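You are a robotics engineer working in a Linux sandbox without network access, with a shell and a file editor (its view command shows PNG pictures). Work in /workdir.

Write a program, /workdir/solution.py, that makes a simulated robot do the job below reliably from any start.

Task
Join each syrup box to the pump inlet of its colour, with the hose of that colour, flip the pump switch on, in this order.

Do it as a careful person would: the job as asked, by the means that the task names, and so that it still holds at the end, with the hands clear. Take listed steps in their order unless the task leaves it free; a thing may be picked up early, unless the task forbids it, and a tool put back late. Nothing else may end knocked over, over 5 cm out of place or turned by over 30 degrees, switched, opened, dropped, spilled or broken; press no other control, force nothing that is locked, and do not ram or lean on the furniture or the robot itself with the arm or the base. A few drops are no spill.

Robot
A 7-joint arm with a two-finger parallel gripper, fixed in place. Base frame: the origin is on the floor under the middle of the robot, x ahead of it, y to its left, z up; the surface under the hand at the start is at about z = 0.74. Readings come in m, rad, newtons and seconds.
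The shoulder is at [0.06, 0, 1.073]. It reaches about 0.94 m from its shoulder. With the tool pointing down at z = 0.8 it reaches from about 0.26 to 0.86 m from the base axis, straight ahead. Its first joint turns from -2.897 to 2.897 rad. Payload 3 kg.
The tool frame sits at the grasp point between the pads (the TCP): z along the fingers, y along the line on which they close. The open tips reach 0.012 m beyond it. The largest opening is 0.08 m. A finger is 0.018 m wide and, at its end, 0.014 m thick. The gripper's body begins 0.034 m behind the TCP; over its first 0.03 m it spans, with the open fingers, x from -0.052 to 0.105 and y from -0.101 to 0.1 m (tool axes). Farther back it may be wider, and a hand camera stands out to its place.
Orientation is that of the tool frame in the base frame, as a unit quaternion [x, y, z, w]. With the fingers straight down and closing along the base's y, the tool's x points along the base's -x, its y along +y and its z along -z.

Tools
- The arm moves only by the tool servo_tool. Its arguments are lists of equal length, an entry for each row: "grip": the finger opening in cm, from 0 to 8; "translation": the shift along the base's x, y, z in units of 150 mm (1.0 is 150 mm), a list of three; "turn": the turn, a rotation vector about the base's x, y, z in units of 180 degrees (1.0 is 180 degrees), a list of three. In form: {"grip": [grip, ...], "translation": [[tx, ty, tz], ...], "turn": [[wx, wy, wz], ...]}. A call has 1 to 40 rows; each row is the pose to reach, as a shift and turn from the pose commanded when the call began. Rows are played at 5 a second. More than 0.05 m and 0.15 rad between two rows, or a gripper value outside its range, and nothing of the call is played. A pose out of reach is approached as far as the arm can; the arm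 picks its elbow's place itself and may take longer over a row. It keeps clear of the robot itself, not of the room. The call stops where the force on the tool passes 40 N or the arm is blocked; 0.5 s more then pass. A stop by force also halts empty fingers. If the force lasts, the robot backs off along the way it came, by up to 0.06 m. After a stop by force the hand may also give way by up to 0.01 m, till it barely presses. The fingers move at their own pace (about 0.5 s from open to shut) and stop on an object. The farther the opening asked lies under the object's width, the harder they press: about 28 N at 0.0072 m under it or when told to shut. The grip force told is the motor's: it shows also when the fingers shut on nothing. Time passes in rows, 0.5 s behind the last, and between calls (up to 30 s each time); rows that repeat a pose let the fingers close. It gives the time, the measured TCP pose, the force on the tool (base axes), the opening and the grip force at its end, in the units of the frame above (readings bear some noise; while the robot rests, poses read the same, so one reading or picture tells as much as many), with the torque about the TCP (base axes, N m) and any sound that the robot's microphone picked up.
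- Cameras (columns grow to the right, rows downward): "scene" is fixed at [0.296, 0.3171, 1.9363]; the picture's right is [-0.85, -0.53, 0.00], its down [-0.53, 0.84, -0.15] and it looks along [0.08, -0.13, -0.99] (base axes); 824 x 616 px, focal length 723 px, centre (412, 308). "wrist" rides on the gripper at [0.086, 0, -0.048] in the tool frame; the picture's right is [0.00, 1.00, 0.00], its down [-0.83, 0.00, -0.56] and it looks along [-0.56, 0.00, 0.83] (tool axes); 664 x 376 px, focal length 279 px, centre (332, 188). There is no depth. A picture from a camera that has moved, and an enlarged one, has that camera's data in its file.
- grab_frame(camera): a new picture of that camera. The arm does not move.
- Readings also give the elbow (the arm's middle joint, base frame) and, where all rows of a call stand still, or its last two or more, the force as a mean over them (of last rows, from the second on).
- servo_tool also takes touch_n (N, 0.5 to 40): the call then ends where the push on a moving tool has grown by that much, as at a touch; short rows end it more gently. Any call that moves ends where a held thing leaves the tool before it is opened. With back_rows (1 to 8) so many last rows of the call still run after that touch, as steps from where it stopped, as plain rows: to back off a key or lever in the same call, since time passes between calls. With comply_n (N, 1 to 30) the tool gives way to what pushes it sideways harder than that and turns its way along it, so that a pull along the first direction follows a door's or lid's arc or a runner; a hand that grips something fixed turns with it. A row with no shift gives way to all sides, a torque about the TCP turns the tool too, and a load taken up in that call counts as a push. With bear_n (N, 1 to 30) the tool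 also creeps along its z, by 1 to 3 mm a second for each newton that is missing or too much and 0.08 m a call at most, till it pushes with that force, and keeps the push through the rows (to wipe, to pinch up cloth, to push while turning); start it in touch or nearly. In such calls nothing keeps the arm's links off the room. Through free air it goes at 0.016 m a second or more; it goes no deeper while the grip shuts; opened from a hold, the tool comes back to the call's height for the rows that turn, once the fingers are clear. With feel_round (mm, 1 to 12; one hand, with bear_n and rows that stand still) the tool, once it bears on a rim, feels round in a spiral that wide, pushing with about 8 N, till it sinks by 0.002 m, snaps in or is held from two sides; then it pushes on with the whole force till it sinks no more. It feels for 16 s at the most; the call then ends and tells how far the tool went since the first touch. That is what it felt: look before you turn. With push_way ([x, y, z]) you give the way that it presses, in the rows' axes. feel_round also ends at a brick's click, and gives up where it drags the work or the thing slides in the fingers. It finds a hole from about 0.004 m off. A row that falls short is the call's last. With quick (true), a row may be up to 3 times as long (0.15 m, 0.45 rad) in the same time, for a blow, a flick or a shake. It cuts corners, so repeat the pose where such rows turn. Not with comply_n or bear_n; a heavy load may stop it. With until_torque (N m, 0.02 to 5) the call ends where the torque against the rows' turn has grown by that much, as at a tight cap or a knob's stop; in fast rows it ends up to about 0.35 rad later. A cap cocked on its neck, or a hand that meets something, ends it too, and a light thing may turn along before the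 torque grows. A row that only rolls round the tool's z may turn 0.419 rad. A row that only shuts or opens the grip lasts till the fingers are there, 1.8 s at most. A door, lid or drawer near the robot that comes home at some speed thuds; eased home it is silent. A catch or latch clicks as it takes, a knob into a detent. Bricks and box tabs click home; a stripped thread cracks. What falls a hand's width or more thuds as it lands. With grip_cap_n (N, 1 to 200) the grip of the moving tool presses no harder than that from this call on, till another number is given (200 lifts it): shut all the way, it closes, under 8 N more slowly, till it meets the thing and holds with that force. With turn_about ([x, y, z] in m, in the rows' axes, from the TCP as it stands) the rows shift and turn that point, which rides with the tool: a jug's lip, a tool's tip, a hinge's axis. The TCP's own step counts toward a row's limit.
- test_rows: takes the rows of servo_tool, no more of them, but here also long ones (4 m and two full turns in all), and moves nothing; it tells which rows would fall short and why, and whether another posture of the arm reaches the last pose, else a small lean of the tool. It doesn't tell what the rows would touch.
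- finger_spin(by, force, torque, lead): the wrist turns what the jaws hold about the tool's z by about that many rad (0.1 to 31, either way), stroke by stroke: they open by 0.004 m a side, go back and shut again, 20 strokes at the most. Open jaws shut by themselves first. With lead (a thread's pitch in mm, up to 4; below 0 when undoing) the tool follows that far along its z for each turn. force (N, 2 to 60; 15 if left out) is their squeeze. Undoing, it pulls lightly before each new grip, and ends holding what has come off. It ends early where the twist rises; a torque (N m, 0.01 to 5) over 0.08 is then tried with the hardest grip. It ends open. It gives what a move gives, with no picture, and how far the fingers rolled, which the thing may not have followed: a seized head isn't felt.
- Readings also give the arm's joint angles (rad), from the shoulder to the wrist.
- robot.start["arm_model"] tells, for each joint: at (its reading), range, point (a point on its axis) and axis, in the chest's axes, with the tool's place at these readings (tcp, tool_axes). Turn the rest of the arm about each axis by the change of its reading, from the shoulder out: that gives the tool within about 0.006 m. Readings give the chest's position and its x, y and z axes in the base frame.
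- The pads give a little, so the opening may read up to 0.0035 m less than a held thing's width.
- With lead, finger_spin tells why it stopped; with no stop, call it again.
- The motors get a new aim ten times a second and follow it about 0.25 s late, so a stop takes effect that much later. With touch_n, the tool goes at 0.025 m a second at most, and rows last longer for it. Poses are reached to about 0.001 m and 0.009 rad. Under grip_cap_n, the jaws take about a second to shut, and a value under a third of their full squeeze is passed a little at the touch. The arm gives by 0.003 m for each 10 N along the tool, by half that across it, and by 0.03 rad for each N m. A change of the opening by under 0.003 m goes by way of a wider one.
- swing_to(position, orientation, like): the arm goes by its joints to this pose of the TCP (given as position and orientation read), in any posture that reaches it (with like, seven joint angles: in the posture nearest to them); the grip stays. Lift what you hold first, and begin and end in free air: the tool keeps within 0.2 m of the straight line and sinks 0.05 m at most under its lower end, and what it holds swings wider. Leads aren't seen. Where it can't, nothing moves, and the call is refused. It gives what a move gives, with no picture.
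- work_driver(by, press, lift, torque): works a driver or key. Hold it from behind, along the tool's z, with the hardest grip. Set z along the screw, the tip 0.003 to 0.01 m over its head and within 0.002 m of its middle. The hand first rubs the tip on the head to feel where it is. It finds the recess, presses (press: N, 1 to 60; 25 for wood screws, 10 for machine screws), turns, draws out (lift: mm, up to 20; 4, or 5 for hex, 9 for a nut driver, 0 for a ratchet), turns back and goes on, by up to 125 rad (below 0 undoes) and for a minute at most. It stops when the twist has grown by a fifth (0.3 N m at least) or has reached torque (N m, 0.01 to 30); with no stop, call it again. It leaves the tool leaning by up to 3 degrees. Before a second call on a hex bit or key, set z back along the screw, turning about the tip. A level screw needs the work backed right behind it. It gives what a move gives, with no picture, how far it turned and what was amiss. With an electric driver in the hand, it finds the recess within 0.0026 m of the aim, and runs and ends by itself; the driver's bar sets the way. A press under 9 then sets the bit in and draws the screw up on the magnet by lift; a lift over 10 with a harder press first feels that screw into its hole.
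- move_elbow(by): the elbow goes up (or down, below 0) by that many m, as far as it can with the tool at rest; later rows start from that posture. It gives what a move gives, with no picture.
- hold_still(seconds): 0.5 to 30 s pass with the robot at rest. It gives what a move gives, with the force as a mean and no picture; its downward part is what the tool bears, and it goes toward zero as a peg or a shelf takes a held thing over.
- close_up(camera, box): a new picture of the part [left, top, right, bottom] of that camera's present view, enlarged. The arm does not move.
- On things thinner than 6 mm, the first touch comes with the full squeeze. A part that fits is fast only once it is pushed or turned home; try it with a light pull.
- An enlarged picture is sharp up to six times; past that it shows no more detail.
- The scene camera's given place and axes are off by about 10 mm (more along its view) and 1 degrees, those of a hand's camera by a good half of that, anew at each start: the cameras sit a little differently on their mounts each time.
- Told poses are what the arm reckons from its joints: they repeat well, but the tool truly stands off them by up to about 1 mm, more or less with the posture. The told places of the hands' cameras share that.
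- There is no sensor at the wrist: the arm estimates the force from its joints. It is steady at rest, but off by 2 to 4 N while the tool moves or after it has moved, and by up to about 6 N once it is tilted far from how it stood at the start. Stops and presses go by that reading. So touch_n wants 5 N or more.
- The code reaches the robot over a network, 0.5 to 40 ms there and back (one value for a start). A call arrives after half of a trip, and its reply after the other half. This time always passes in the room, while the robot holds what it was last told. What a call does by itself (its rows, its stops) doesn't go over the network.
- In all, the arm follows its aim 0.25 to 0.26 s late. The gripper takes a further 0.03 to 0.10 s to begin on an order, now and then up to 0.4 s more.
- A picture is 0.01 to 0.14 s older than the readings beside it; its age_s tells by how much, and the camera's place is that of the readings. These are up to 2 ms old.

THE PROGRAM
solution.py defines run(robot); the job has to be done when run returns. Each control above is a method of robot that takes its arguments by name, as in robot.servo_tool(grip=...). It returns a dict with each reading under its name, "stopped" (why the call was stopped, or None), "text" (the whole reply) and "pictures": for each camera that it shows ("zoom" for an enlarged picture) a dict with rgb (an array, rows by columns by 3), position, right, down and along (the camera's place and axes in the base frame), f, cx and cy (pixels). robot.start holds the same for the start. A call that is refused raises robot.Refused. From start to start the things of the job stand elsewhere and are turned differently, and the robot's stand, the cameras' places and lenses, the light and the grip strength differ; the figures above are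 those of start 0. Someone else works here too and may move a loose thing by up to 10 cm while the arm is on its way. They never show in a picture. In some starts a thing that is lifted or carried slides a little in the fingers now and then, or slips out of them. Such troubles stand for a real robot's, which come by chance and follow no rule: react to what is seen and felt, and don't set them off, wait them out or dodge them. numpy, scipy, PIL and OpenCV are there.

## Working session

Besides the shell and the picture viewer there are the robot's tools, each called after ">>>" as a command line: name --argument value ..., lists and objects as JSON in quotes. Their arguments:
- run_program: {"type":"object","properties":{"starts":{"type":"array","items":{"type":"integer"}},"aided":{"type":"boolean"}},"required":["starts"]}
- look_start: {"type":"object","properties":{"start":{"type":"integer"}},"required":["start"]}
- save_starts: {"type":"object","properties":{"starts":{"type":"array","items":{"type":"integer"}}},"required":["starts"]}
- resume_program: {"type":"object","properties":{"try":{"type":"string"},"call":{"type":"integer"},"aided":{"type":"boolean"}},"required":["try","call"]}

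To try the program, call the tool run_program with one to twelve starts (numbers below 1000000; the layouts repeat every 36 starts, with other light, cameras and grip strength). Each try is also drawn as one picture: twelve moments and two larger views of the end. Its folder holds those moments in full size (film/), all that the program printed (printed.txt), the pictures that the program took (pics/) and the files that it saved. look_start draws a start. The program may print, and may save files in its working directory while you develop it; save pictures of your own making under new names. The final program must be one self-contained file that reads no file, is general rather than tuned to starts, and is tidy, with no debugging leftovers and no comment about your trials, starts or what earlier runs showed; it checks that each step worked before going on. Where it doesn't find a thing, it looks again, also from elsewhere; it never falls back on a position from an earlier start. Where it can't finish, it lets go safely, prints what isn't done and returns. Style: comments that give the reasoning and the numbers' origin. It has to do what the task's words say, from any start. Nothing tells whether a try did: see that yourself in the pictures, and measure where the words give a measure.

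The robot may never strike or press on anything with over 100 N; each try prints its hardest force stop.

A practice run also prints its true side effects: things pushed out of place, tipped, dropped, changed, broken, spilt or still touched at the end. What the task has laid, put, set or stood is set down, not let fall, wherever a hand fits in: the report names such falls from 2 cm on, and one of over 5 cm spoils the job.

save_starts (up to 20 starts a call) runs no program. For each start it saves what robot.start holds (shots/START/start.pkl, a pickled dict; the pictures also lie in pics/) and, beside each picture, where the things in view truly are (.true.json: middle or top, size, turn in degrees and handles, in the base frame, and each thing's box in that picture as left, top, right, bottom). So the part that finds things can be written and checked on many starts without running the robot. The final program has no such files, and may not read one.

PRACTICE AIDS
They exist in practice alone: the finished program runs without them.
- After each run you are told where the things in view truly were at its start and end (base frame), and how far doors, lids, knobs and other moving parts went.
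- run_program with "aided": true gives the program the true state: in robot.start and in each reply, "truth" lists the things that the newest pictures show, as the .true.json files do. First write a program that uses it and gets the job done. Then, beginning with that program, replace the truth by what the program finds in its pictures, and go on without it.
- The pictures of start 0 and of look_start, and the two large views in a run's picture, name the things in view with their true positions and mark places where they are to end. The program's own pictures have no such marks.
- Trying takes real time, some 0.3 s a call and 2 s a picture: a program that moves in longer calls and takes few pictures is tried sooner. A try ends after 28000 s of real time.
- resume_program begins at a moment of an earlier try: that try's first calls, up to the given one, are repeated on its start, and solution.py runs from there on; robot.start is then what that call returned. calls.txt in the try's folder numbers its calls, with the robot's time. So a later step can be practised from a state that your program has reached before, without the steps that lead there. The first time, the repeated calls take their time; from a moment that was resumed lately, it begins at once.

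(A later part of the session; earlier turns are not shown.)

```bash
cd /workdir && cat src/f_station.py src/g_plan.py
```

```text
class Station:
    def __init__(self, row):
        self.row, self.edge = row, None
        self.ports, self.seated = {}, set()

    def solids(self, plugs=False):
        solids = [(self.row, 0, PUMP_DEPTH, PUMP_HALF, PUMP_TOP)]
        solids += [(face, 0, BOX_DEPTH, BOX_HALF, BOX_TOP)
                   for (_, kind), face in self.ports.items() if kind == "box"]
        if plugs:
            solids += [(self.ports[port], -0.045, 0, 0.009, PORT_Z + 0.009) for port in self.seated]
        return solids

    def gap(self, points, plugs=True):
        gap = np.inf
        for frame, near, far, half, top in self.solids(plugs):
            u, v, z = np.moveaxis(frame.local(points), -1, 0)
            gap = np.minimum(gap, np.maximum(np.maximum(near - u, u - far), np.maximum(abs(v) - half, z - top)))
        return gap

    def clearance(self, poses, plugs=True):
        return self.gap(hand_at(poses[..., :3], attitude(poses)), plugs).min(-1)

    def pose(self, u, v, z, yaw, tilt):
        return pose_at(self.row.world([u, v, z]), self.row.yaw + np.radians(yaw), np.radians(tilt))

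    def anchor(self, colour):
        return next((kind for kind in ("inlet", "box") if (colour, kind) in self.seated), None)

    def side_of(self, colour):
        return np.sign(self.row.local(self.ports[colour, "box"].origin)[1])


class Eyes:
    def __init__(self, robot, arm):
        self.robot, self.arm = robot, arm
        self.white, self.mount = None, np.zeros(6)
        self.lens = View(robot.start["pictures"]["wrist"])
        start = arm.pose
        self.lens_origin = (self.lens.told_origin - start[:3]) @ attitude(start)
        self.lens_axes = attitude(start).T @ self.lens.told_axes

    def look(self):
        picture = self.robot.grab_frame(camera="wrist")["pictures"]["wrist"]
        return View(picture, self.white, self.mount)

    def look_at(self, points, margin):
        pose, lens = self.arm.pose, self.lens
        lens.told_origin = pose[:3] + attitude(pose) @ self.lens_origin
        lens.told_axes = attitude(pose) @ self.lens_axes
        lens.remount(self.mount)
        pixels = lens.project(np.atleast_2d(points))
        spare = margin * lens.f / np.linalg.norm(np.atleast_2d(points).mean(0) - lens.origin)
        size = lens.size * np.clip(((np.ptp(pixels, axis=0) + 2 * spare) / lens.size).max(), 0.2, 1)
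        corner = np.clip((pixels.max(0) + pixels.min(0) - size) / 2, 0, lens.size - size)
        reply = self.robot.close_up(camera="wrist", box=[int(x) for x in (*corner, *(corner + size))])
        return View(reply["pictures"]["zoom"], self.white, self.mount)


def locate_row(robot, eyes):
    views = [View(picture) for picture in robot.start["pictures"].values()]
    for azimuth in np.radians([0, 45, -45, 0]):
        score, row = find_row(views)
        if score > 1.2:
            return row
        eyes.arm.go(pose_at(0.4 * heading(azimuth) + 1.2 * UP, azimuth, 0.0))
        views += [eyes.look(), View(robot.grab_frame(camera="scene")["pictures"]["scene"])]
    raise Trouble("the pump and the boxes were not found")


def calibrate(eyes, station):
    sightings = []
    for place in ((-0.07, 0, 0.97, 0, -15), (-0.12, -0.1, 0.95, 40, 5), (-0.12, 0.1, 0.95, -40, 5),
                  (-0.10, 0, 0.86, 0, 15)):
        eyes.arm.go_near(station.pose(*place))
        if eyes.white is None:
            view = eyes.look()
            table = station.row.world(grid(np.linspace(-0.19, -0.06, 20), np.linspace(-0.25, 0.25, 50), [TABLE]))
            eyes.white = np.median(view.sample(view.rgb, table), 0)
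        view = eyes.look_at(station.row.world([[0, -PUMP_HALF, PORT_Z], [0, PUMP_HALF, PORT_Z]]), 0.035)
        rings = find_rings(view, station.row, INLET_RING, (-0.05, 0.05), (-0.15, 0.15), count=6)
        sightings += [(view, *ring) for ring in rings if ring[0] and len(ring[2]) > 35]
    centres = {colour: [face.origin for _, seen, face, _ in sightings if seen == colour] for colour in HUES}
    if min(map(len, centres.values())) < 2:
        raise Trouble("not all inlets were found")
    centres = {colour: np.median(found, 0) for colour, found in centres.items()}
    order = sorted(HUES, key=lambda colour: station.row.local(centres[colour])[1])
    slots = dict(zip(order, INLET_SLOTS))

    def inlet(values, colour):
        return Frame(Frame(values[6:8], values[8]).world([0, slots[colour], 0]), values[8])

    def misfit(values):
        errors = [values[:6] / np.repeat([0.01, 0.02], 3)]
        for view, colour, _, pixels in sightings:
            view.remount(values[:6])
            errors.append(1000 * ring_misfit(view, pixels, inlet(values, colour), INLET_RING))
        return np.concatenate(errors)

    guess = np.r_[np.zeros(6), np.mean(list(centres.values()), 0)[:2], station.row.yaw]
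    result = least_squares(misfit, guess, loss="soft_l1", f_scale=0.3, x_scale=1e-3)
    DBG.log('cal', len(sightings), np.round(result.x[:3] * 1e3, 1), np.round(np.degrees(result.x[3:6]), 2), result.x[6:], np.median(abs(result.fun)), eyes.white)
    if np.median(abs(result.fun)) > 0.4:
        raise Trouble("the inlets do not fit one pump")
    eyes.mount, station.row = result.x[:6], Frame(result.x[6:8], result.x[8])
    station.ports.update({(colour, "inlet"): inlet(result.x, colour) for colour in HUES})


def measure_boxes(eyes, station, side):
    row, found = station.row, {}
    for u, v, z in ((-0.12, 0.26, 0.95), (-0.16, 0.33, 0.95), (-0.09, 0.2, 0.94)):
        eyes.arm.go_near(station.pose(u, side * v, z, 0, 10))
        view = eyes.look_at(row.world([[0, side * 0.15, PORT_Z], [0, side * 0.45, PORT_Z]]), 0.03)
        for colour, face, pixels in find_rings(view, row, BOX_RING, (-0.11, 0.03), sorted((side * 0.14, side * 0.48)),
                                               side * np.radians([0, 20]), count=4):
            if colour and colour not in found and len(pixels) > 35:
                fit = least_squares(lambda p: 1000 * ring_misfit(view, pixels, Frame(p[:2], p[2]), BOX_RING),
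                                    [*face.origin[:2], face.yaw], loss="soft_l1", f_scale=0.2, x_scale=1e-3)
                if np.median(abs(fit.fun)) < 0.3:
                    found[colour] = Frame(fit.x[:2], fit.x[2])
                DBG.log('box', colour, len(pixels), np.round(row.local([*fit.x[:2], 0])[:2], 4), 'yaw %.1f' % np.degrees(fit.x[2] - row.yaw), 'med %.2f' % np.median(abs(fit.fun)))
        station.ports.update({(colour, "box"): face for colour, face in found.items()})
        done = [colour for colour, kind in station.seated if kind == "box" and station.side_of(colour) == side]
        if len(found) + len(done) >= 3:
            return
    raise Trouble("not all boxes were found")


def survey(eyes, station, side):
    views = []
    places = [station.pose(-0.17, side * 0.14, 1.03, 0, -13), station.pose(-0.08, side * 0.28, 1.03, 0, -25)]
    for pose in sorted(places, key=lambda pose: np.linalg.norm(pose[:3] - eyes.arm.aim[:3])):
        eyes.arm.go_near(pose)
        views.append(eyes.look())
    if station.edge is None:
        station.edge = find_edge(views, station.row)
        DBG.log('edge', station.edge)
    table = TableMap(views, station)
    DBG.map(table, station)
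    return table


TILTS = {"inlet": np.radians(20), "box": np.radians(29)}
GRIP_BEHIND = 0.0125
OPENING = 0.026
HOSE_SPAN = 0.33
FOOTPRINT = grid(np.linspace(-0.009, 0.009, 4), [-0.026, -0.02, -0.014, 0, 0.014, 0.02, 0.026], [0.0])
AROUND_PLUG = np.r_[FOOTPRINT - [0.0075, 0, 0], grid(np.linspace(-0.028, 0.022, 6), [0.0], [0.0])]
UNDER_CAMERA = grid([-0.137, -0.122, -0.107], [-0.012, 0, 0.012], [0.0])


def grips_at(points, yaws, tilt, behind=0.0):
    """Poses with the finger tips 1 mm over the table and the TCP so far behind these points."""
    yaws = np.asarray(yaws, float)
    poses = np.zeros(yaws.shape + (6,))
    poses[..., 0] = points[..., 0] - behind * np.cos(yaws)
    poses[..., 1] = points[..., 1] - behind * np.sin(yaws)
    poses[..., 2] = TABLE + 0.001 + 0.009 * np.sin(tilt) + 0.012 * np.cos(tilt)
    poses[..., 3], poses[..., 4] = yaws, tilt
    return poses


def about_face(poses, turned=True):
    """The same lean of the fingers with the camera on the other side."""
    return np.where(np.asarray(turned)[..., None], poses * [1, 1, 1, 1, -1, -1] + [0, 0, 0, np.pi, 0, 0], poses)


def shortfall(value, wanted):
    return np.maximum(1 - value / wanted, 0)


def bearing(vectors):
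    return np.arctan2(vectors[..., 1], vectors[..., 0])


class End:
    """A free end of a hose and the port that it belongs in; its plug may be a guess."""

    def __init__(self, colour, kind, plug, root, seen):
        self.colour, self.kind, self.plug, self.root, self.seen = colour, kind, plug, root, seen
        self.port = (colour, kind)
        self.turned = self.needs_turning(grips_at(plug.centre, plug.yaw, 0.0))

    def needs_turning(self, poses):
        return (self.kind == "inlet") & (abs(facing(poses) - np.radians(45)) > np.radians(140))

    def grip(self, plug, tilt=None):
        return about_face(grips_at(plug.centre, plug.yaw, tilt or TILTS[self.kind], GRIP_BEHIND), self.turned)


class Planner:
    def __init__(self, arm, station):
        self.arm, self.station = arm, station
        self.setbacks, self.tried = dict.fromkeys(station.ports, 0), []
        self.random = np.random.default_rng(0)

    def ends(self, table, colour):
        station, points = self.station, table.hoses[colour]
        anchor = station.anchor(colour)
        if len(points) < 100:
            return
        if anchor:
            roots = {"box" if anchor == "inlet" else "inlet": station.ports[colour, anchor].world([-0.04, 0, PORT_Z])}
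        else:
            order = np.argsort(station.side_of(colour) * station.row.local(points)[:, 1])
            roots = {"box": points[order[:30]].mean(0), "inlet": points[order[-30:]].mean(0)}
        for kind, root in roots.items():
            distances = np.linalg.norm((points - root)[:, :2], axis=1)
            plugs = [plug for plug in table.plugs[colour]
                     if anchor or np.linalg.norm(plug.centre - root) > 0.5 * distances.max()]
            if plugs:
                yield End(colour, kind, max(plugs, key=lambda plug: np.linalg.norm(plug.centre - root)), root, True)
                continue
            last = points[np.argsort(distances)[-30:]].mean(0)
            yaw = bearing(last - root)
            if station.row.local(last)[0] < station.edge + 0.01:
                last = last + max(HOSE_SPAN - distances.max(), 0) * heading(yaw)
            yield End(colour, kind, Plug(last, yaw), root, False)

    def urgency(self, end):
        station = self.station
        cost = 0.3 * self.setbacks[end.port]
        if station.anchor(end.colour):
            return cost + 10 * (INLET_SLOTS[-1] - abs(station.row.local(station.ports[end.colour, "inlet"].origin)[1]))
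        return cost + 5 * (station.row.local((end.plug.centre + end.root) / 2)[0] - station.edge) + 4 * (end.kind == "box")

    def tries_at(self, point):
        return sum(np.linalg.norm(point[:2] - spot[:2]) < 0.012 for spot in self.tried)

    def choose(self, table, colours, may_move):
        """The end to work on and the way on which to move its hose, or None for that if its plug can be taken."""
        ends = [end for colour in colours for end in self.ends(table, colour)]
        plans = [(self.pick_cost(table, end) + self.urgency(end), end, None) for end in ends]
        for end in sorted(ends, key=self.urgency):
            if may_move and 2.5 + self.urgency(end) < min(plan[0] for plan in plans):
                cost, way = (self.fetch if self.station.anchor(end.colour) else self.shift)(table, end)
                plans.append((2.5 + self.urgency(end) + 0.3 * cost, end, way))
        plans = [plan for plan in plans if plan[0] < (np.inf if may_move else 2.5)]
        return min(plans, key=lambda plan: plan[0])[1:] if plans else (None, None)

    def pick_cost(self, table, end):
        if not end.seen:
            return np.inf
        station, plug = self.station, end.plug
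        pose, spot = end.grip(plug), pose_at(plug.centre, plug.yaw, 0.0)
        clearance, beside = station.clearance(pose), table.room(end.colour, spot, AROUND_PLUG)
        inside = station.row.local(plug.centre)[0] - station.edge
        DBG.log('pick?', end.port, np.round(station.row.local(plug.centre) * 1e3), 'yaw %.0f facing %.0f' % (np.degrees(wrap(plug.yaw - station.row.yaw)), np.degrees(facing(pose))), 'turned' * int(end.turned), 'clear %.3f beside %.3f' % (clearance, beside), self.tries_at(plug.centre), self.arm.reaches(shifted(pose, 0.1 * UP), pose))
        if (clearance < 0.004 or beside < 0.003 or inside < -0.005 or self.tries_at(plug.centre) > 1
                or not self.arm.reaches(shifted(pose, 0.1 * UP), pose)):
            return np.inf
        return shortfall(beside, 0.008) + 0.3 * shortfall(table.room(end.colour, spot, UNDER_CAMERA), 0.005)

    def hose_grips(self, table, colour):
        """Poses that take hold of a plain piece of this hose, with their costs."""
        station, points = self.station, table.hoses[colour]
        tree, poses, costs = cKDTree(points[:, :2]), [], []
        for seed in points[np.unique(np.round(points[:, :2] / 0.008), axis=0, return_index=True)[1]]:
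            middle = points[tree.query_ball_point(seed[:2], 0.008)].mean(0)
            piece = points[tree.query_ball_point(middle[:2], 0.018)]
            if len(piece) < 20:
                continue
            spreads, axes = np.linalg.eigh(np.cov(piece[:, :2].T))
            width, length = np.sqrt(12 * abs(spreads))
            if width > 0.015 or length < 0.026:
                continue
            for way, skew, tilt in grid([0, np.pi], np.radians([-20, 0, 20]), np.radians([0, 25])):
                pose = grips_at(middle, bearing(axes[:, 1]) + way + skew, tilt, 0.007 * tilt)
                pose[2] = max(pose[2], middle[2] - 0.003)
                poses.append(pose)
                costs.append(60 * width + 15 * (middle[2] - TABLE) + abs(skew) + tilt + self.tries_at(middle))
        poses, costs = np.reshape(poses, (-1, 6)), np.array(costs)
        if len(poses):
            beside = table.room(colour, poses, FOOTPRINT)
            costs += shortfall(beside, 0.008) + 3 * (beside < 0.003) + awkward(poses)
            costs += 2 * shortfall(station.row.local(poses[:, :3])[:, 0] - station.edge, 0.008)
            costs[station.clearance(poses) < 0.006] = np.inf
        return poses, costs

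    def landing_costs(self, table, end, centres, yaws):
        """How badly the plug would lie at these places for being taken."""
        picks = grips_at(centres, yaws, TILTS[end.kind], GRIP_BEHIND)
        picks = about_face(picks, end.needs_turning(picks))
        return (3 * shortfall(self.station.clearance(picks), 0.03) + awkward(picks)
                + 3 * shortfall(table.room(end.colour, grips_at(centres, yaws, 0.0), AROUND_PLUG), 0.04) ** 1.5
                + 2 * shortfall(self.station.row.local(centres)[:, 0] - self.station.edge, 0.06)
                + 0.1 * self.setbacks[end.port] * self.random.standard_normal(len(centres)))

    def first_open(self, plans):
        for cost, way, *info in sorted(plans, key=lambda plan: plan[0])[:40]:
            steps = np.array([step for leg in zip(way, way[1:]) for step in between(*leg, 0.02, 0.2)])
            if self.station.clearance(steps).min() > 0.005 and self.arm.reaches(shifted(way[0], 0.1 * UP), *way):
                DBG.shift(self.station, cost, way, *info)
                return cost, way
        return np.inf, None

    def shift(self, table, end):
        """Draws a loose hose over the table as a whole, to where the plug at this end lies free."""
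        station, row, plug = self.station, self.station.row, end.plug
        points = table.hoses[end.colour][::20]
        u, v, turns = grid(np.arange(station.edge + 0.04, -0.08, 0.01),
                           row.local(plug.centre)[1] + np.arange(-0.2, 0.21, 0.02),
                           np.radians([0, 10, -10, 25, -25, 50, -50])).T
        centres = row.world(np.c_[u, v, np.full(len(u), plug.centre[2])])
        moves = centres - plug.centre
        body = spun(np.r_[points, [plug.centre]] - plug.centre, turns) + centres[:, None]
        inward = -station.side_of(end.colour) * row.local(centres)[:, 1]
        costs = (self.landing_costs(table, end, centres, plug.yaw + turns)
                 + 2 * abs(turns) + 3 * np.linalg.norm(moves, axis=1) + 2 * (np.linalg.norm(moves, axis=1) < 0.02)
                 + 30 * np.maximum(inward + station.side_of(end.colour) * row.local(plug.centre)[1], 0)
                 + 2 * shortfall(row.local(body)[..., 0].min(1) - station.edge, 0.03)
                 + 40 * np.maximum(abs(row.local(body)[..., 1]).max(1) - 0.58, 0)
                 + 0.5 * shortfall(station.gap(body).min(1), 0.015))
        best = np.argsort(costs)[:100]
        grips, grip_costs = self.hose_grips(table, end.colour)
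        reach = np.linalg.norm(grips[:, :3] - plug.centre, axis=1)
        grip_costs = grip_costs + 3 * reach + 0.2 * abs(wrap(grips[:, 3] - row.yaw))
        plans = []
        for k in np.argsort(grip_costs)[:80]:
            grip = grips[k]
            goals = np.tile(grip, (len(best), 1))
            goals[:, :2] = (centres[best] + spun(grip[:3] - plug.centre, turns[best])[:, 0])[:, :2]
            goals[:, 3] += turns[best]
            across, along, _ = ((goals[:, :3] - grip[:3]) @ row.axes).T
            # The ends trail behind the fingers, and a long piece that is pushed ahead of them veers off.
            goals[:, :3] += np.clip(across, -0.1 * reach[k], 0.1 * reach[k])[:, None] * row.axes[:, 0]
            ahead = (np.sign(along)[:, None] * ((points - grip[:3]) @ row.axes[:, 1])).max(1)
            total = (grip_costs[k] + costs[best] + 60 * abs(along) * np.maximum(ahead - 0.15, 0)
                     + 0.7 * shortfall(table.room(end.colour, goals, FOOTPRINT), 0.005)
                     + shortfall(row.local(goals[:, :3])[:, 0] - station.edge, 0.02))
            for j in np.argsort(total)[:2]:
                corner = shifted(grip + 0.3 * (goals[j] - grip), 0.4 * along[j] * row.axes[:, 1])
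                way = [grip, *(shifted(pose, 0.02 * UP) for pose in (grip, corner, goals[j])), goals[j]]
                plans.append((total[j], way, end, centres[best[j]], plug.yaw + turns[best[j]]))
        return self.first_open([plan for plan in plans if plan[0] < np.inf])

    def fetch(self, table, end):
        """Lifts a hose that is joined at one end, swings it round that end and lays it along the table."""
        station, row, root = self.station, self.station.row, end.root
        toward = np.sign((station.ports[end.port].origin - root) @ row.axes[:, 1])
        sides, angles, bends = grid([1, -1], np.radians([35, 45, 55, 65, 75]), np.radians([0, 15, 30, 45])).T
        outward = row.yaw + np.pi
        spokes, tails = outward - sides * angles, outward - sides * (angles + bends)
        grips, grip_costs = self.hose_grips(table, end.colour)
        spans = np.linalg.norm(grips[:, :3] - root, axis=1)
        grip_costs = np.where(spans > 0.14, grip_costs + 8 * np.maximum(0.28 - spans, 0)
                              + 25 * np.maximum(0.19 - spans, 0), np.inf)
        plans = []
        for k in np.argsort(grip_costs)[:60]:
            grip, span, tail = grips[k], 0.96 * spans[k], max(HOSE_SPAN - spans[k], 0.03)
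            now = bearing(end.plug.centre - (grip[:3] if end.seen else root))
            goals = np.tile(grip, (len(tails), 1))
            goals[:, :3] = root + np.sqrt(span ** 2 - 0.03 ** 2) * spun([1.0, 0, 0], spokes)[:, 0]
            goals[:, 2] = grips_at(root, 0.0, grip[4])[2]
            goals[:, 3] += wrap(tails - now)
            centres = goals[:, :3] + tail * spun([1.0, 0, 0], tails)[:, 0]
            total = (grip_costs[k] + self.landing_costs(table, end, centres, tails) + awkward(goals)
                     + 15 * abs(row.local(centres)[:, 0] + 0.14) + abs(bends - np.radians(25))
                     + (4 if end.kind == "box" else 1) * (sides != toward)
                     + 0.5 * shortfall(table.room(end.colour, goals, FOOTPRINT), 0.005))
            total[station.clearance(goals) < 0.008] = np.inf
            for j in np.argsort(total)[:2]:
                height = TABLE + 0.04 + 0.75 * tail
                radius = np.sqrt(max(span ** 2 - (height - PORT_Z) ** 2, 0.06 ** 2))
                first, leaning = bearing(grip[:3] - root), turn(np.cross(heading(now), UP), 3.3 * tail) @ attitude(grip)
                arch = [pose_of(root + radius * heading(first + share * wrap(spokes[j] - first)) + (height - PORT_Z) * UP,
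                                turn(UP, share * (goals[j, 3] - grip[3])) @ leaning) for share in np.linspace(0, 1, 4)]
                way = [grip, shifted(grip, 0.02 * UP), *arch, shifted(goals[j], 0.02 * UP), goals[j]]
                plans.append((total[j], way, end, centres[j], tails[j]))
        return self.first_open([plan for plan in plans if plan[0] < np.inf])


def awkward(poses):
    """A cost for poses near the ends of the last joint or of the arm's reach."""
    radius = np.linalg.norm(poses[..., :2] - SHOULDER[:2], axis=-1)
    return (5 * np.maximum(abs(facing(poses) - np.radians(45)) - np.radians(145), 0)
            + 30 * np.maximum(abs(radius - 0.5) - 0.26, 0))
```

```bash
cd /workdir && cat src/h_job.py src/dbg.py; cat lg.sh ms.sh; ls runs | tail -20
```

```text
CARRY = 0.835
KNOB_TOP = 0.856


class Job:
    def __init__(self, robot):
        self.robot, self.arm = robot, Arm(robot)
        self.eyes = DBG.eyes = Eyes(robot, self.arm)
        self.station = self.planner = None
        self.resting_place, self.switched = None, False

    def set_up(self):
        self.arm.set_grip(OPENING)
        station = Station(locate_row(self.robot, self.eyes))
        calibrate(self.eyes, station)
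        for side in (1, -1):
            measure_boxes(self.eyes, station, side)
        self.station, self.planner, self.arm.gap = station, Planner(self.arm, station), station.gap

    def colours(self, side):
        return [colour for colour in HUES if self.station.side_of(colour) == side]

    def square_up(self, side):
        station, arm, row = self.station, self.arm, self.station.row
        for _ in range(4):
            faces = [station.ports[colour, "box"] for colour in self.colours(side)]
            poses = [pose_at(face.world([-GRIP_BEHIND - PLUG_HALF, 0, PORT_Z + PLUG_RADIUS]), face.yaw, TILTS["box"])
                     for face in faces]
            if station.clearance(np.array(poses), plugs=False).min() > 0.003:
                return
            face = max(faces, key=lambda face: abs(row.local(face.origin)[1]))
            skew = side * (face.yaw - row.yaw)
            if skew > np.radians(14):
                spot, way = face.world([0, side * 0.032, 0.815]), heading(face.yaw + side * np.radians(50))
                length = min((skew - np.radians(11)) / 6.9, 0.03)
            else:
                spot, way = face.world([0, side * 0.014 * np.sign(skew), 0.815]), heading(face.yaw)
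                length = np.clip(-0.014 - row.local(face.origin)[0], 0.003, 0.03)
            DBG.log('push', side, np.degrees(skew), length)
            touch = pose_at(spot - row.axes @ [0.015, side * 0.014 * np.sign(skew), 0], row.yaw, np.radians(45))
            start = shifted(touch, -0.012 * row.axes[:, 0])
            arm.set_grip(0.0)
            arm.go(start, [shifted(touch, length * way)])
            arm.move(touch, shifted(touch, (length + 0.002) * way), speed=0.015, touch_n=28)
            arm.move(shifted(arm.aim, -0.025 * row.axes[:, 0]), speed=0.05)
            arm.set_grip(OPENING)
            measure_boxes(self.eyes, station, side)

    def lower(self, pose):
        """Goes down to a pose at the table; tells by how much something stopped it short."""
        arm = self.arm
        if not arm.move(shifted(pose, 0.02 * UP), speed=0.1):
            raise Trouble("the way down was blocked")
        arm.move(pose, speed=0.015, touch_n=6)
        return arm.pose[2] - pose[2]

    def take_plug(self, end):
        arm, eyes, plug = self.arm, self.eyes, end.plug
        pose = end.grip(plug)
        arm.go(shifted(pose, 0.115 * UP), [pose])
        views = [eyes.look_at(plug.centre, 0.03)]
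        if not arm.move(shifted(pose, 0.045 * UP), speed=0.15):
            raise Trouble("the way down was blocked")
        views.append(eyes.look_at(plug.centre, 0.03))
        fitted = fit_plug(views, end.colour, plug)
        DBG.fit(views, plug, fitted)
        if fitted is None or np.linalg.norm(fitted.centre - plug.centre) > 0.012:
            raise Trouble("the plug is not where it was seen")
        if fitted.pitch > np.radians(8) or fitted.pitch < np.radians(-15):
            raise Trouble("the plug lies too steeply")
        tilt = min(TILTS[end.kind] + fitted.pitch, np.radians(32))
        pose = end.grip(fitted, tilt)
        pose[2] = max(pose[2], (fitted.centre - GRIP_BEHIND * fitted.axes[:, 0])[2] + 0.007)
        if self.station.clearance(pose) < 0.001:
            raise Trouble("the plug lies too near the boxes")
        if self.lower(pose) > 0.0025:
            raise Trouble("the fingers came down on something")
        arm.set_grip(0.0)
        self.resting_place = pose
        if not 0.0125 < arm.width < 0.0175:
            raise Trouble("the fingers did not close on the plug alone")
        front = (fitted.world([PLUG_HALF, 0, 0]) - arm.pose[:3]) @ attitude(arm.pose)
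        # The closing fingers bring the plug to their middle.
        return front * [1, 0, 1], max(tilt - fitted.pitch, TILTS[end.kind] - np.radians(0.5))

    def carry(self, goal, then=()):
        arm = self.arm
        if arm.aim[2] < CARRY and not arm.move(shifted(arm.aim, (CARRY - arm.aim[2]) * UP), speed=0.08):
            raise Trouble("lifting was stopped")
        arm.swing(goal, then, aside=-self.station.row.axes[:, 0], stray=0.025)

    def aim_at(self, port):
        """The port's middle as the hand's camera sees it from just before it."""
        face = self.station.ports[port]
        radius = INLET_RING if port[1] == "inlet" else BOX_RING
        centre = face.world(PORT_Z * UP)
        view = self.eyes.look_at(centre, 0.028)
        for _, _, pixels in find_rings(view, face, radius, (-0.006, 0.007), (-0.006, 0.007)):
            if len(pixels) >= 15:
                def misfit(shift):
                    moved = Frame(face.world(shift), face.yaw)
                    return 1000 * np.r_[ring_misfit(view, pixels, moved, radius, PORT_Z + shift[2]),
                                        shift * [0.5, 0.1, 0.3]]
                fit = least_squares(misfit, np.zeros(3), loss="cauchy", f_scale=0.3, x_scale=1e-3)
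                DBG.log('aim', port, len(pixels), np.round(fit.x * 1e3, 1), (abs(fit.fun) < 0.3).sum())
                if (abs(fit.fun) < 0.3).sum() >= 15:
                    return centre + face.axes @ fit.x
        return None

    def push_home(self, flush, way):
        arm = self.arm
        heard = len(arm.sounds)
        rest = arm.force @ way
        arm.move(shifted(flush, -0.006 * way), speed=0.01, touch_n=10)
        for _ in range(10):
            if "snap" in " ".join(arm.sounds[heard:]):
                return True
            if rest - arm.force @ way > 19 or (arm.pose - flush)[:3] @ way > 0.008:
                break
            arm.move(shifted(arm.aim, 0.002 * way))
        return "snap" in " ".join(arm.sounds[heard:])

    def join(self, end):
        arm, port = self.arm, end.port
        face = self.station.ports[port]
        way = face.axes[:, 0]
        front, tilt = self.take_plug(end)
        DBG.hand(self, 'held')
        flush = about_face(pose_at(face.world(PORT_Z * UP), face.yaw, tilt), end.turned)
        flush = shifted(flush, -attitude(flush) @ front)
        if not self.station.anchor(end.colour):
            # By now the other end may hang over the edge, so the plug must not go back toward it.
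            self.resting_place = shifted(flush, -0.062 * way + (self.resting_place[2] - flush[2]) * UP)
        self.carry(shifted(flush, 0.052 * UP - 0.048 * way), [shifted(flush, -0.02 * way), shifted(flush, 0.01 * way)])
        DBG.hand(self, 'carried')
        if arm.width < 0.0125:
            raise Trouble("the plug slipped out")
        seen = None if end.turned else self.aim_at(port)
        if seen is not None:
            flush = shifted(flush, seen - face.world(PORT_Z * UP))
        elif end.kind == "box":
            raise Trouble("the box is not where it was")
        before = shifted(flush, -(TIP_LENGTH + 0.006) * way)
        if not arm.move(shifted(before, 0.025 * UP), before, before, speed=0.06):
            raise Trouble("the way to the port was blocked")
        if not self.push_home(flush, way):
            DBG.hand(self, 'stuck')
            DBG.log('FEEL')
            arm.move(shifted(flush, -(TIP_LENGTH + 0.002) * way), speed=0.02)
            heard = len(arm.sounds)
            arm.play([arm.aim] * 4, bear_n=10, feel_round=5, push_way=way.tolist())
            arm.aim = arm.pose
            found = shifted(arm.aim, ((flush - arm.aim)[:3] @ way) * way)
            if "snap" not in " ".join(arm.sounds[heard:]) and not self.push_home(found, way):
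                DBG.hand(self, 'stuck')
                arm.move(shifted(arm.pose, -0.025 * way), speed=0.03)
                raise Trouble("the plug did not latch")
        self.station.seated.add(port)
        self.resting_place = None
        arm.move(arm.pose)
        arm.set_grip(0.023)
        arm.move(shifted(arm.aim, 0.04 * UP - 0.008 * way), speed=0.08)
        arm.grip = OPENING
        DBG.log('SEATED', port)

    def move_hose(self, way):
        arm, grip = self.arm, way[0]
        arm.go(shifted(grip, 0.06 * UP), way)
        if self.lower(grip) > 0.004:
            raise Trouble("the fingers came down on something")
        arm.set_grip(0.0)
        self.resting_place = grip
        if not 0.003 < arm.width < 0.0095:
            raise Trouble("the fingers did not close on the hose alone")
        self.resting_place = way[-1]
        if len(way) > 5:
            arm.move(*way[1:3], speed=0.08); DBG.both(self, 'apex')
            arm.move(*way[3:-2], speed=0.08); DBG.both(self, 'swung')
            way = way[-3:]
        if not arm.move(*way[1:-1], speed=0.08):
            raise Trouble("the hose was not brought all the way")
        self.let_go()

    def let_go(self):
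        arm, place = self.arm, self.resting_place
        self.resting_place = None
        if place is not None and arm.width > 0.003:
            try:
                if np.linalg.norm((place - arm.aim)[:2]) > 0.01:
                    self.carry(shifted(place, 0.06 * UP), [place])
                self.lower(shifted(place, 0.001 * UP))
            except Trouble:
                arm.move(shifted(arm.aim, (TABLE + 0.017 - arm.aim[2]) * UP), speed=0.025, touch_n=6)
            DBG.both(self, 'down')
        arm.set_grip(OPENING)
        if place is not None:
            arm.move(shifted(arm.aim, 0.016 * UP), speed=0.08)
            arm.set_grip(0.06)
            arm.move(shifted(arm.aim, 0.06 * UP), speed=0.1)
            DBG.both(self, 'released')
            arm.grip = OPENING
            arm.move(shifted(arm.aim, 0.02 * UP), speed=0.1)

    def plug_shows(self, view, port):
        body = self.station.ports[port].world(grid([-0.027, -0.024, -0.021], [-0.003, 0, 0.003], [PORT_Z + 0.004]))
        hue, saturation, value = np.median(view.sample(view.hsv, body, cv2.INTER_NEAREST), 0)
        card = all(low < x < high for x, (low, high) in zip((hue, saturation, value), CARDBOARD))
        return saturation > 0.22 and label_of(hue, saturation * value) == LABELS[port[0]] and not card

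    def look_over(self, side):
        """Maps one side of the table, and strikes off the plugs that no longer sit in their ports."""
        station = self.station
        table = survey(self.eyes, station, side)
        for port in [port for port in station.seated if station.side_of(port[0]) == side]:
            if any(self.plug_shows(view, port) for view in table.views):
                continue
            DBG.log('not shown', port)
            if port[1] == "box":
                measure_boxes(self.eyes, station, side)
            face = station.ports[port]
            self.arm.go_near(pose_at(face.world([0, 0, 0.96]), face.yaw, np.radians(-15)))
            if not self.plug_shows(self.eyes.look_at(face.world(PORT_Z * UP), 0.05), port):
                DBG.log('LOST', port)
                station.seated.discard(port)
                table = TableMap(table.views, station)
        return table

    def wanting(self, side, fewest):
        free = {colour: sum((colour, kind) not in self.station.seated for kind in TILTS) for colour in self.colours(side)}
        return [colour for colour in free if free[colour] >= fewest]

    def work(self, side, fewest, may_move=True):
        """Joins the hoses of one side until none has so many free ends any more."""
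        planner = self.planner
        for _ in range(DBG.steps):
            if not self.wanting(side, fewest):
                return
            try:
                table = self.look_over(side)
                end, way = planner.choose(table, self.wanting(side, 2) or self.wanting(side, fewest), may_move)
                if end is None:
                    return
                planner.setbacks[end.port] += 1
                if way is None:
                    DBG.log('JOIN', end.port)
                    planner.tried.append(end.plug.centre)
                    self.join(end)
                else:
                    DBG.log('MOVE', end.port)
                    planner.tried.append(way[0][:3])
                    self.move_hose(way)
            except Trouble as trouble:
                DBG.log('TROUBLE', trouble)
                self.let_go()
                if "box" in str(trouble):
                    measure_boxes(self.eyes, self.station, side)
                    self.square_up(side)

    def connect(self):
        for side in (-1, 1):
            self.square_up(side)
        self.work(-1, 2, may_move=False)
        for _ in range(DBG.rounds):
            for side, fewest in ((1, 2), (-1, 2), (-1, 1), (1, 1)):
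                self.work(side, fewest)
            for side in (1, -1):
                self.look_over(side)
            if len(self.station.seated) == len(self.station.ports):
                return
        raise Trouble("not all plugs could be joined")

    def find_knob(self):
        row = self.station.row
        self.arm.go_near(self.station.pose(0.02, 0, 0.96, 0, -12))
        top = grid(np.arange(0.0, 0.06, 0.0005), np.arange(-0.05, 0.05, 0.0005), [KNOB_TOP])
        view = self.eyes.look_at(row.world(top[[0, -1]]), 0.01)
        red = top[view.sample(view.labels(), row.world(top).reshape(120, -1, 3), cv2.INTER_NEAREST).ravel() == LABELS["red"]]
        if len(red) < 300:
            raise Trouble("the switch was not found")
        DBG.log('knob', len(red), np.percentile(red[:, 0], [2, 98]), np.median(red[:, 1]))
        return np.percentile(red[:, 0], 98) - 0.009, np.median(red[:, 1])

    def switch_on(self):
        arm, station = self.arm, self.station
        for _ in range(3):
            u, v = self.find_knob()
            if v < -0.012:
                self.switched = True
                return
            around = station.pose(u, v, PUMP_TOP + 0.017, 0, 0)
            arm.go(shifted(around, 0.03 * UP), [around])
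            if arm.move(around, speed=0.025, touch_n=6):
                arm.move(station.pose(u, -0.023, around[2], 0, 0), speed=0.012, touch_n=14)
                arm.move(shifted(arm.pose, 0.004 * station.row.axes[:, 1]))


def run(robot):
    job = Job(robot)
    try:
        job.set_up()
        job.connect()
        job.switch_on()
    except Trouble as trouble:
        job.let_go()
        print("Stopped:", trouble)
    print(len(job.station.seated), job.switched, job.arm.sounds)


import pickle as _pk
class DBG:
    n = 0
    rings = []
    verbose = True
    @staticmethod
    def arm(a):
        l = a.reply
        if DBG.verbose:
            p = a.pose
            DBG.log('  t%.1f' % l['t'], np.round(p[:3], 4).tolist(), np.round(np.degrees(p[3:]), 1).tolist(), 'F', l['wrist_force'], 'w', l['gripper_width'], 'q', np.round(l['joint angles'], 1).tolist(), (l['stopped'] or '')[:75], l.get('heard', ''), l.get('the tool went since the first touch', ''), *[v for k, v in l.items() if 'out of reach' in k])
    @staticmethod
    def log(*a):
        with open('log.txt', 'a') as f: print(*a, file=f)
    @staticmethod
    def save(name, obj):
        _pk.dump(obj, open('d%03d_%s.pkl' % (DBG.n, name), 'wb')); DBG.n += 1


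def _dbgdraw(table, station):
    cols = {'red': (0, 0, 255), 'brown': (30, 60, 110), 'orange': (0, 140, 255), 'yellow': (0, 220, 220), 'green': (0, 170, 0), 'blue': (255, 80, 0)}
    row = station.row; v = table.views[0]
    side = np.sign(np.mean([row.local(w.origin)[1] for w in table.views]))
    v0 = 0.58 if side > 0 else 0.2
    pts = row.world(grid(0.03 - np.arange(330) / 1000, v0 - np.arange(780) / 1000, [0.748])).reshape(330, 780, 3)
    real = np.clip(v.sample(v.image, pts)[..., ::-1] * 190, 0, 255).astype(np.uint8)
    im = np.full((330, 780, 3), 235, np.uint8); im[int((0.03 - station.edge) * 1000):] = 170
    def cell(p):
        l = row.local(p); return int((v0 - l[1]) * 1000), int((0.03 - l[0]) * 1000)
    for c in LABELS:
        for p in table.hoses[c]:
            w = min(max(p[2] - 0.75, 0) / 0.05, 0.7); x, y = cell(p)
            if 0 <= x < 779 and 0 <= y < 329: im[y:y + 2, x:x + 2] = np.array(cols[c]) * (1 - w) + 235 * w
    for c in LABELS:
        for p in table.plugs[c]:
            cv2.arrowedLine(im, cell(p.centre), cell(p.centre + 0.035 * heading(p.yaw)), (0, 0, 0), 2)
            cv2.putText(im, '%d' % round((p.centre[2] - TABLE) * 1000), cell(p.centre + 0.012 * row.axes[:, 0]), 0, 0.45, (0, 0, 0), 1)
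    for f in station.ports.values(): cv2.line(im, cell(f.world([0, -0.015, 0])), cell(f.world([0, 0.015, 0])), (0, 0, 0), 2)
    DBG.cell = cell
    return real, im
def _dbgmap(table, station):
    DBG.last = 'm%03d.png' % DBG.n; DBG.pair = _dbgdraw(table, station); v = table.views[0]
    cv2.imwrite(DBG.last, np.hstack(DBG.pair))
    DBG.log('MAP m%03d' % DBG.n)
    DBG.save('map', ([dict(rgb=v.rgb, position=v.told_origin, right=v.told_axes[:, 0], down=v.told_axes[:, 1], along=v.told_axes[:, 2], f=v.f, cx=v.centre[0], cy=v.centre[1]) for v in table.views], v.white, DBG.eyes.mount, (station.row.origin, station.row.yaw), station.edge, {k: (f.origin, f.yaw) for k, f in station.ports.items()}, set(station.seated)))
DBG.map = _dbgmap


DBG.steps = 9; DBG.rounds = 1
def _dbghand(job, name):
    P = job.robot.close_up(camera='wrist', box=[249, 270, 415, 364])['pictures']['zoom']
    cv2.imwrite('h%03d_%s.png' % (DBG.n, name), P['rgb'][::2, ::2, ::-1]); DBG.n += 1
DBG.hand = _dbghand



def _dbgboth(job, name):
    P = job.robot.grab_frame(camera='wrist')['pictures']['wrist']['rgb']
    sc = View(job.robot.start['pictures']['scene']); c = sc.project(job.arm.aim[:3] * [1, 1, 0] + 0.78 * UP)
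    x, y = int(np.clip(c[0] - 165, 0, 824 - 330)), int(np.clip(c[1] - 123, 0, 616 - 247))
    Q = job.robot.close_up(camera='scene', box=[x, y, x + 330, y + 247])['pictures']['zoom']['rgb']
    cv2.imwrite('b%03d_%s.jpg' % (DBG.n, name), np.hstack([P, cv2.resize(Q, (503, 376))])[..., ::-1]); DBG.n += 1
DBG.both = _dbgboth

def _dbgshift(st, cost, way, end, centre, yaw):
    row = st.row; L = lambda p: np.round(row.local(p[:3])[:2] * 1e3); A = lambda a: round(np.degrees(wrap(a - row.yaw)))
    grip, goal = way[0], way[-1]
    DBG.log('fetch?' if len(way) > 5 else 'shift?', end.port, 'seen' if end.seen else 'GUESS', 'cost %.1f' % cost, 'plug', L(end.plug.centre), A(end.plug.yaw), 'to', L(centre), A(yaw), 'grip', L(grip), A(grip[3]), round(np.degrees(grip[4])), 'z%.0f' % ((grip[2] - TABLE) * 1e3), 'to', L(goal), A(goal[3]))
    if hasattr(DBG, 'pair'):
        im = DBG.pair[0]
        cv2.arrowedLine(im, DBG.cell(grip[:3]), DBG.cell(goal[:3]), (255, 0, 255), 1)
        cv2.line(im, DBG.cell(grip[:3] + 0.026 * heading(grip[3] + np.pi / 2)), DBG.cell(grip[:3] - 0.026 * heading(grip[3] + np.pi / 2)), (255, 0, 255), 2)
        cv2.arrowedLine(im, DBG.cell(centre), DBG.cell(centre + 0.03 * heading(yaw)), (255, 255, 0), 2)
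        cv2.imwrite(DBG.last, np.hstack(DBG.pair))
DBG.shift = _dbgshift

def _dbgfit(views, plug, fitted):
    ims = []
    for v in views:
        im = np.clip(v.image[..., ::-1] * 200, 0, 255).astype(np.uint8).copy()
        p = fitted or plug
        for q in v.project(p.world(p.borders(v.origin)[0])): cv2.circle(im, (int(q[0]), int(q[1])), 1, (0, 255, 0) if fitted else (255, 0, 255), -1)
        ims.append(im[:, 144:520])
    cv2.imwrite('f%03d.jpg' % DBG.n, np.hstack(ims)); DBG.n += 1
DBG.fit = _dbgfit
#!/bin/sh
# lg.sh RUNDIR : the planner's log without arm lines
grep -v '^  t\|^swing' $1/log.txt | cut -c1-190 | sed 's/  */ /g'
#!/bin/sh
# ms.sh RUNDIR n n n : the real halves of these maps
d=$1; shift
python3 - "$d" "$@" <<'PY'
import sys,cv2,glob,os
from mont import mont
d=sys.argv[1]; fs=[f'{d}/m{int(n):03d}.png' for n in sys.argv[2:]] or sorted(glob.glob(d+'/m*.png'))
mont([cv2.imread(f)[:,:780] for f in fs],3,520,'tmp/m.png',[os.path.basename(f)[:4] for f in fs])
PY
008_start0
009_start0
009_start23
009_start33
009_start4
009_start6
009_start8
010_start6
011_start6
012_start6
013_start33
014_start33
015_start33
016_start33
017_start0
017_start33
018_start36
018_start40
018_start41
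018_start69
```

```bash
cd /workdir && ./lg.sh runs/018_start40 | grep -v '^pick\|^fit\|^aim\|^box\|^MAP' | head -70; for r in 41 36; do echo == $r; grep -n -B6 -A2 thud runs/018_start$r/log.txt | cut -c1-220; done
```

```text
cal 24 [-7.1 -0.3 10.9] [-0.17 -0.32 0.68] [0.58360289 0.29981605 0.78485784] 0.11514244690155692 [212. 199. 178.]
edge -0.23899999999999993
JOIN ('green', 'inlet')
SEATED ('green', 'inlet')
JOIN ('red', 'inlet')
SEATED ('red', 'inlet')
JOIN ('brown', 'inlet')
TROUBLE the plug lies too steeply
JOIN ('brown', 'inlet')
TROUBLE the plug lies too steeply
shift? ('brown', 'inlet') seen cost 3.1 plug [-220. 136.] -107 to [-189. 76.] -107 grip [-183. 262.] -54 0 z13 to [-139. 202.] -54
shift? ('blue', 'inlet') seen cost 4.7 plug [-40. 115.] -105 to [-179. 75.] -105 grip [-49. 263.] -20 25 z16 to [-203. 223.] -20
MOVE ('brown', 'inlet')
shift? ('blue', 'inlet') seen cost 5.0 plug [-40. 115.] -100 to [-179. 115.] -100 grip [-43. 258.] -19 25 z16 to [-197. 258.] -19
shift? ('brown', 'inlet') GUESS cost 1.4 plug [-184. 69.] -99 to [-179. 89.] -89 grip [-176. 104.] 72 0 z13 to [-178. 125.] 82
MOVE ('brown', 'inlet')
JOIN ('brown', 'inlet')
SEATED ('brown', 'inlet')
shift? ('blue', 'inlet') seen cost 3.2 plug [-40. 115.] -103 to [-139. 215.] -93 grip [-58. 325.] 29 25 z16 to [-215. 419.] 39
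MOVE ('blue', 'inlet')
JOIN ('blue', 'inlet')
SEATED ('blue', 'inlet')
shift? ('yellow', 'inlet') seen cost 2.1 plug [-91. 13.] 85 to [-179. -47.] 95 grip [-108. -205.] -39 0 z13 to [-180. -265.] -29
shift? ('orange', 'inlet') seen cost 3.3 plug [-40. -76.] 86 to [-169. -56.] 86 grip [ -65. -231.] 19 25 z16 to [-209. -211.] 19
MOVE ('yellow', 'inlet')
JOIN ('yellow', 'inlet')
SEATED ('yellow', 'inlet')
shift? ('orange', 'inlet') seen cost 3.4 plug [-39. -75.] 72 to [-119. -215.] 62 grip [ -43. -295.] -15 25 z16 to [-183. -431.] -25
MOVE ('orange', 'inlet')
JOIN ('orange', 'inlet')
SEATED ('orange', 'inlet')
fetch? ('green', 'box') GUESS cost 2.1 plug [-357. -162.] -169 to [-158. -386.] -95 grip [-231. -118.] 36 0 z13 to [-146. -251.] 109
fetch? ('yellow', 'box') GUESS cost 4.8 plug [-269. -292.] -135 to [-132. -356.] -85 grip [-226. -219.] -145 0 z13 to [-139. -273.] -96
MOVE ('green', 'box')
JOIN ('green', 'box')
SEATED ('green', 'box')
fetch? ('yellow', 'box') GUESS cost 2.4 plug [-342. -178.] -159 to [-168. -327.] -90 grip [-223. -103.] -116 0 z13 to [-168. -188.] -47
fetch? ('orange', 'box') GUESS cost 1.5 plug [-268. -253.] -134 to [-162. -311.] -100 grip [-224. -230.] 5 0 z13 to [-153. -263.] 40
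MOVE ('yellow', 'box')
JOIN ('yellow', 'box')
SEATED ('yellow', 'box')
JOIN ('orange', 'box')
SEATED ('orange', 'box')
fetch? ('red', 'box') GUESS cost 4.9 plug [-274. 326.] 136 to [-131. 396.] 85 grip [-230. 250.] 142 0 z13 to [-138. 311.] 91
fetch? ('blue', 'box') GUESS cost 1.8 plug [-364. 35.] -176 to [-158. 346.] 95 grip [-231. 33.] 155 0 z13 to [-146. 212.] 66
fetch? ('brown', 'box') seen cost 3.1 plug [-226. 271.] 106 to [-139. 313.] 95 grip [-181. 80.] -39 0 z13 to [-124. 140.] -48
MOVE ('blue', 'box')
JOIN ('blue', 'box')
SEATED ('blue', 'box')
fetch? ('red', 'box') GUESS cost 2.0 plug [-353. 185.] 165 to [-153. 388.] 95 grip [-221. 120.] 151 0 z13 to [-140. 243.] 81
MOVE ('red', 'box')
JOIN ('red', 'box')
SEATED ('red', 'box')
fetch? ('brown', 'box') GUESS cost 2.4 plug [-352. 105.] 165 to [-158. 306.] 95 grip [-230. 58.] 135 0 z13 to [-147. 172.] 66
MOVE ('brown', 'box')
JOIN ('brown', 'box')
SEATED ('brown', 'box')
knob 1584 [0.0105 0.0355] 0.015500000000000055
knob 1495 [0.011 0.036] -0.015999999999999973
== 41
812-  t800.2 [0.1343, 0.4258, 0.7695] [-87.2, 0.1, -0.1] F [-1.3, -1.3, 0.3] w 0.0262 q [1.3, 0.4, 0.1, 2.6, -0.2, 0.2, -3.2]   
813-  t801.4 [0.1343, 0.4258, 0.7694] [-87.2, 0.1, -0.1] F [-1.2, -1.1, 0.1] w 0.0602 q [1.3, 0.4, 0.1, 2.6, -0.2, 0.2, -3.2]   
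814-  t802.7 [0.1349, 0.4256, 0.8293] [-87.2, 0.1, -0.1] F [-1.5, 0.0, 0.0] w 0.0602 q [1.2, 0.2, 0.2, 2.6, -0.1, 0.3, -3.3]   
815-  t803.8 [0.1346, 0.426, 0.8498] [-87.2, 0.1, -0.1] F [-1.4, -1.1, -0.7] w 0.0262 q [1.2, 0.1, 0.2, 2.6, -0.1, 0.4, -3.3]   
816-  t804.9 [0.1342, 0.4255, 0.9398] [-87.2, 0.1, -0.1] F [0.0, 0.6, -1.8] w 0.0262 q [1.2, -0.1, 0.2, 2.6, 0.1, 0.7, -3.4]   
817-swing [ 1.5 -0.   0.   2.2  0.2  1.2  0.6] margin 0.85
818:  t811.1 [0.081, 0.4891, 1.0301] [45.9, -13.2, -0.2] F [-1.2, -1.4, 0.8] w 0.0262 q [1.2, -0.0, 0.3, 2.2, 0.2, 1.2, 0.6]  thud 
819-swing [1.5 0.6 0.  1.3 0.3 1.6 0.7] margin 0.92
820-  t813.3 [0.0433, 0.6509, 1.0301] [45.7, -25.0, 0.0] F [-1.1, 0.2, 0.0] w 0.0262 q [1.4, 0.6, 0.1, 1.3, 0.2, 1.6, 0.7]   
== 36
780-  t720.2 [0.4128, 0.3612, 0.7704] [42.5, -0.1, -0.2] F [-0.4, 0.5, 0.1] w 0.0262 q [0.8, 0.5, -0.0, 2.3, -0.0, 0.3, 0.1]   
781-  t721.1 [0.4128, 0.3611, 0.7704] [42.5, -0.1, -0.2] F [-0.3, 0.5, -0.1] w 0.0603 q [0.8, 0.5, -0.0, 2.3, -0.0, 0.3, 0.1]   
782-  t722.4 [0.4128, 0.3615, 0.8294] [42.5, -0.2, -0.2] F [-0.4, 0.9, -0.5] w 0.0603 q [0.8, 0.3, 0.0, 2.4, -0.0, 0.4, 0.1]   
783-  t723.4 [0.4128, 0.3615, 0.8496] [42.5, -0.1, 0.0] F [-0.6, -0.3, -2.0] w 0.0262 q [0.8, 0.3, 0.0, 2.4, -0.0, 0.5, 0.1]   
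784-  t724.7 [0.4132, 0.3607, 0.9393] [42.5, -0.1, 0.0] F [-0.9, 0.4, -2.3] w 0.0261 q [0.8, 0.1, 0.0, 2.4, -0.0, 0.7, 0.1]   
785-swing [0.7 0.3 0.  1.7 0.3 1.4 0.7] margin 1.30
786:  t726.5 [0.4432, 0.43, 1.0295] [0.2, -25.1, 0.0] F [-0.1, 0.4, 1.6] w 0.0258 q [0.7, 0.3, 0.0, 1.7, 0.3, 1.4, 0.7]  thud 
787-swing [ 0.7 -0.3 -0.   2.4  0.2  1.1  0.6] margin 0.60
788-  t728.4 [0.3541, 0.2891, 1.0295] [0.3, -13.0, 0.2] F [-0.1, 0.5, -0.2] w 0.0258 q [0.7, -0.3, 0.0, 2.4, 0.2, 1.1, 0.6]   
```

```bash
cd /workdir && ls runs/018_start40 | tr '\n' ' ' | cut -c1-1500; nproc; free -g | head -2; df -h /workdir | tail -1
```

```text
b014_down.jpg b015_released.jpg b017_down.jpg b018_released.jpg b024_down.jpg b025_released.jpg b031_down.jpg b032_released.jpg b038_down.jpg b039_released.jpg b045_apex.jpg b046_swung.jpg b047_down.jpg b048_released.jpg b054_apex.jpg b055_swung.jpg b056_down.jpg b057_released.jpg b067_apex.jpg b068_swung.jpg b069_down.jpg b070_released.jpg b076_apex.jpg b077_swung.jpg b078_down.jpg b079_released.jpg b085_apex.jpg b086_swung.jpg b087_down.jpg b088_released.jpg calls.txt d000_map.pkl d004_map.pkl d005_map.pkl d009_map.pkl d011_map.pkl d013_map.pkl d016_map.pkl d019_map.pkl d023_map.pkl d026_map.pkl d030_map.pkl d033_map.pkl d037_map.pkl d040_map.pkl d044_map.pkl d049_map.pkl d053_map.pkl d058_map.pkl d062_map.pkl d066_map.pkl d071_map.pkl d075_map.pkl d080_map.pkl d084_map.pkl d089_map.pkl d093_map.pkl d094_map.pkl f001.jpg f006.jpg f010.jpg f012.jpg f020.jpg f027.jpg f034.jpg f041.jpg f050.jpg f059.jpg f063.jpg f072.jpg f081.jpg f090.jpg film film.png h002_held.png h003_carried.png h007_held.png h008_carried.png h021_held.png h022_carried.png h028_held.png h029_carried.png h035_held.png h036_carried.png h042_held.png h043_carried.png h051_held.png h052_carried.png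 h060_held.png h061_carried.png h064_held.png h065_carried.png h073_held.png h074_carried.png h082_held.png h083_carried.png h091_held.png h092_carried.png log.txt m000.png m004.png m005.png m009.png m011.png m013.png m016.png m019.png m023.png m026.png m030.png m033.png m037.png m040.png m044.png m049.png m053.png m
2
               total        used        free      shared  buff/cache   available
Mem:               3           0           3           0           0           3
/dev/vda        252G  2.4G   79G   3% /
```

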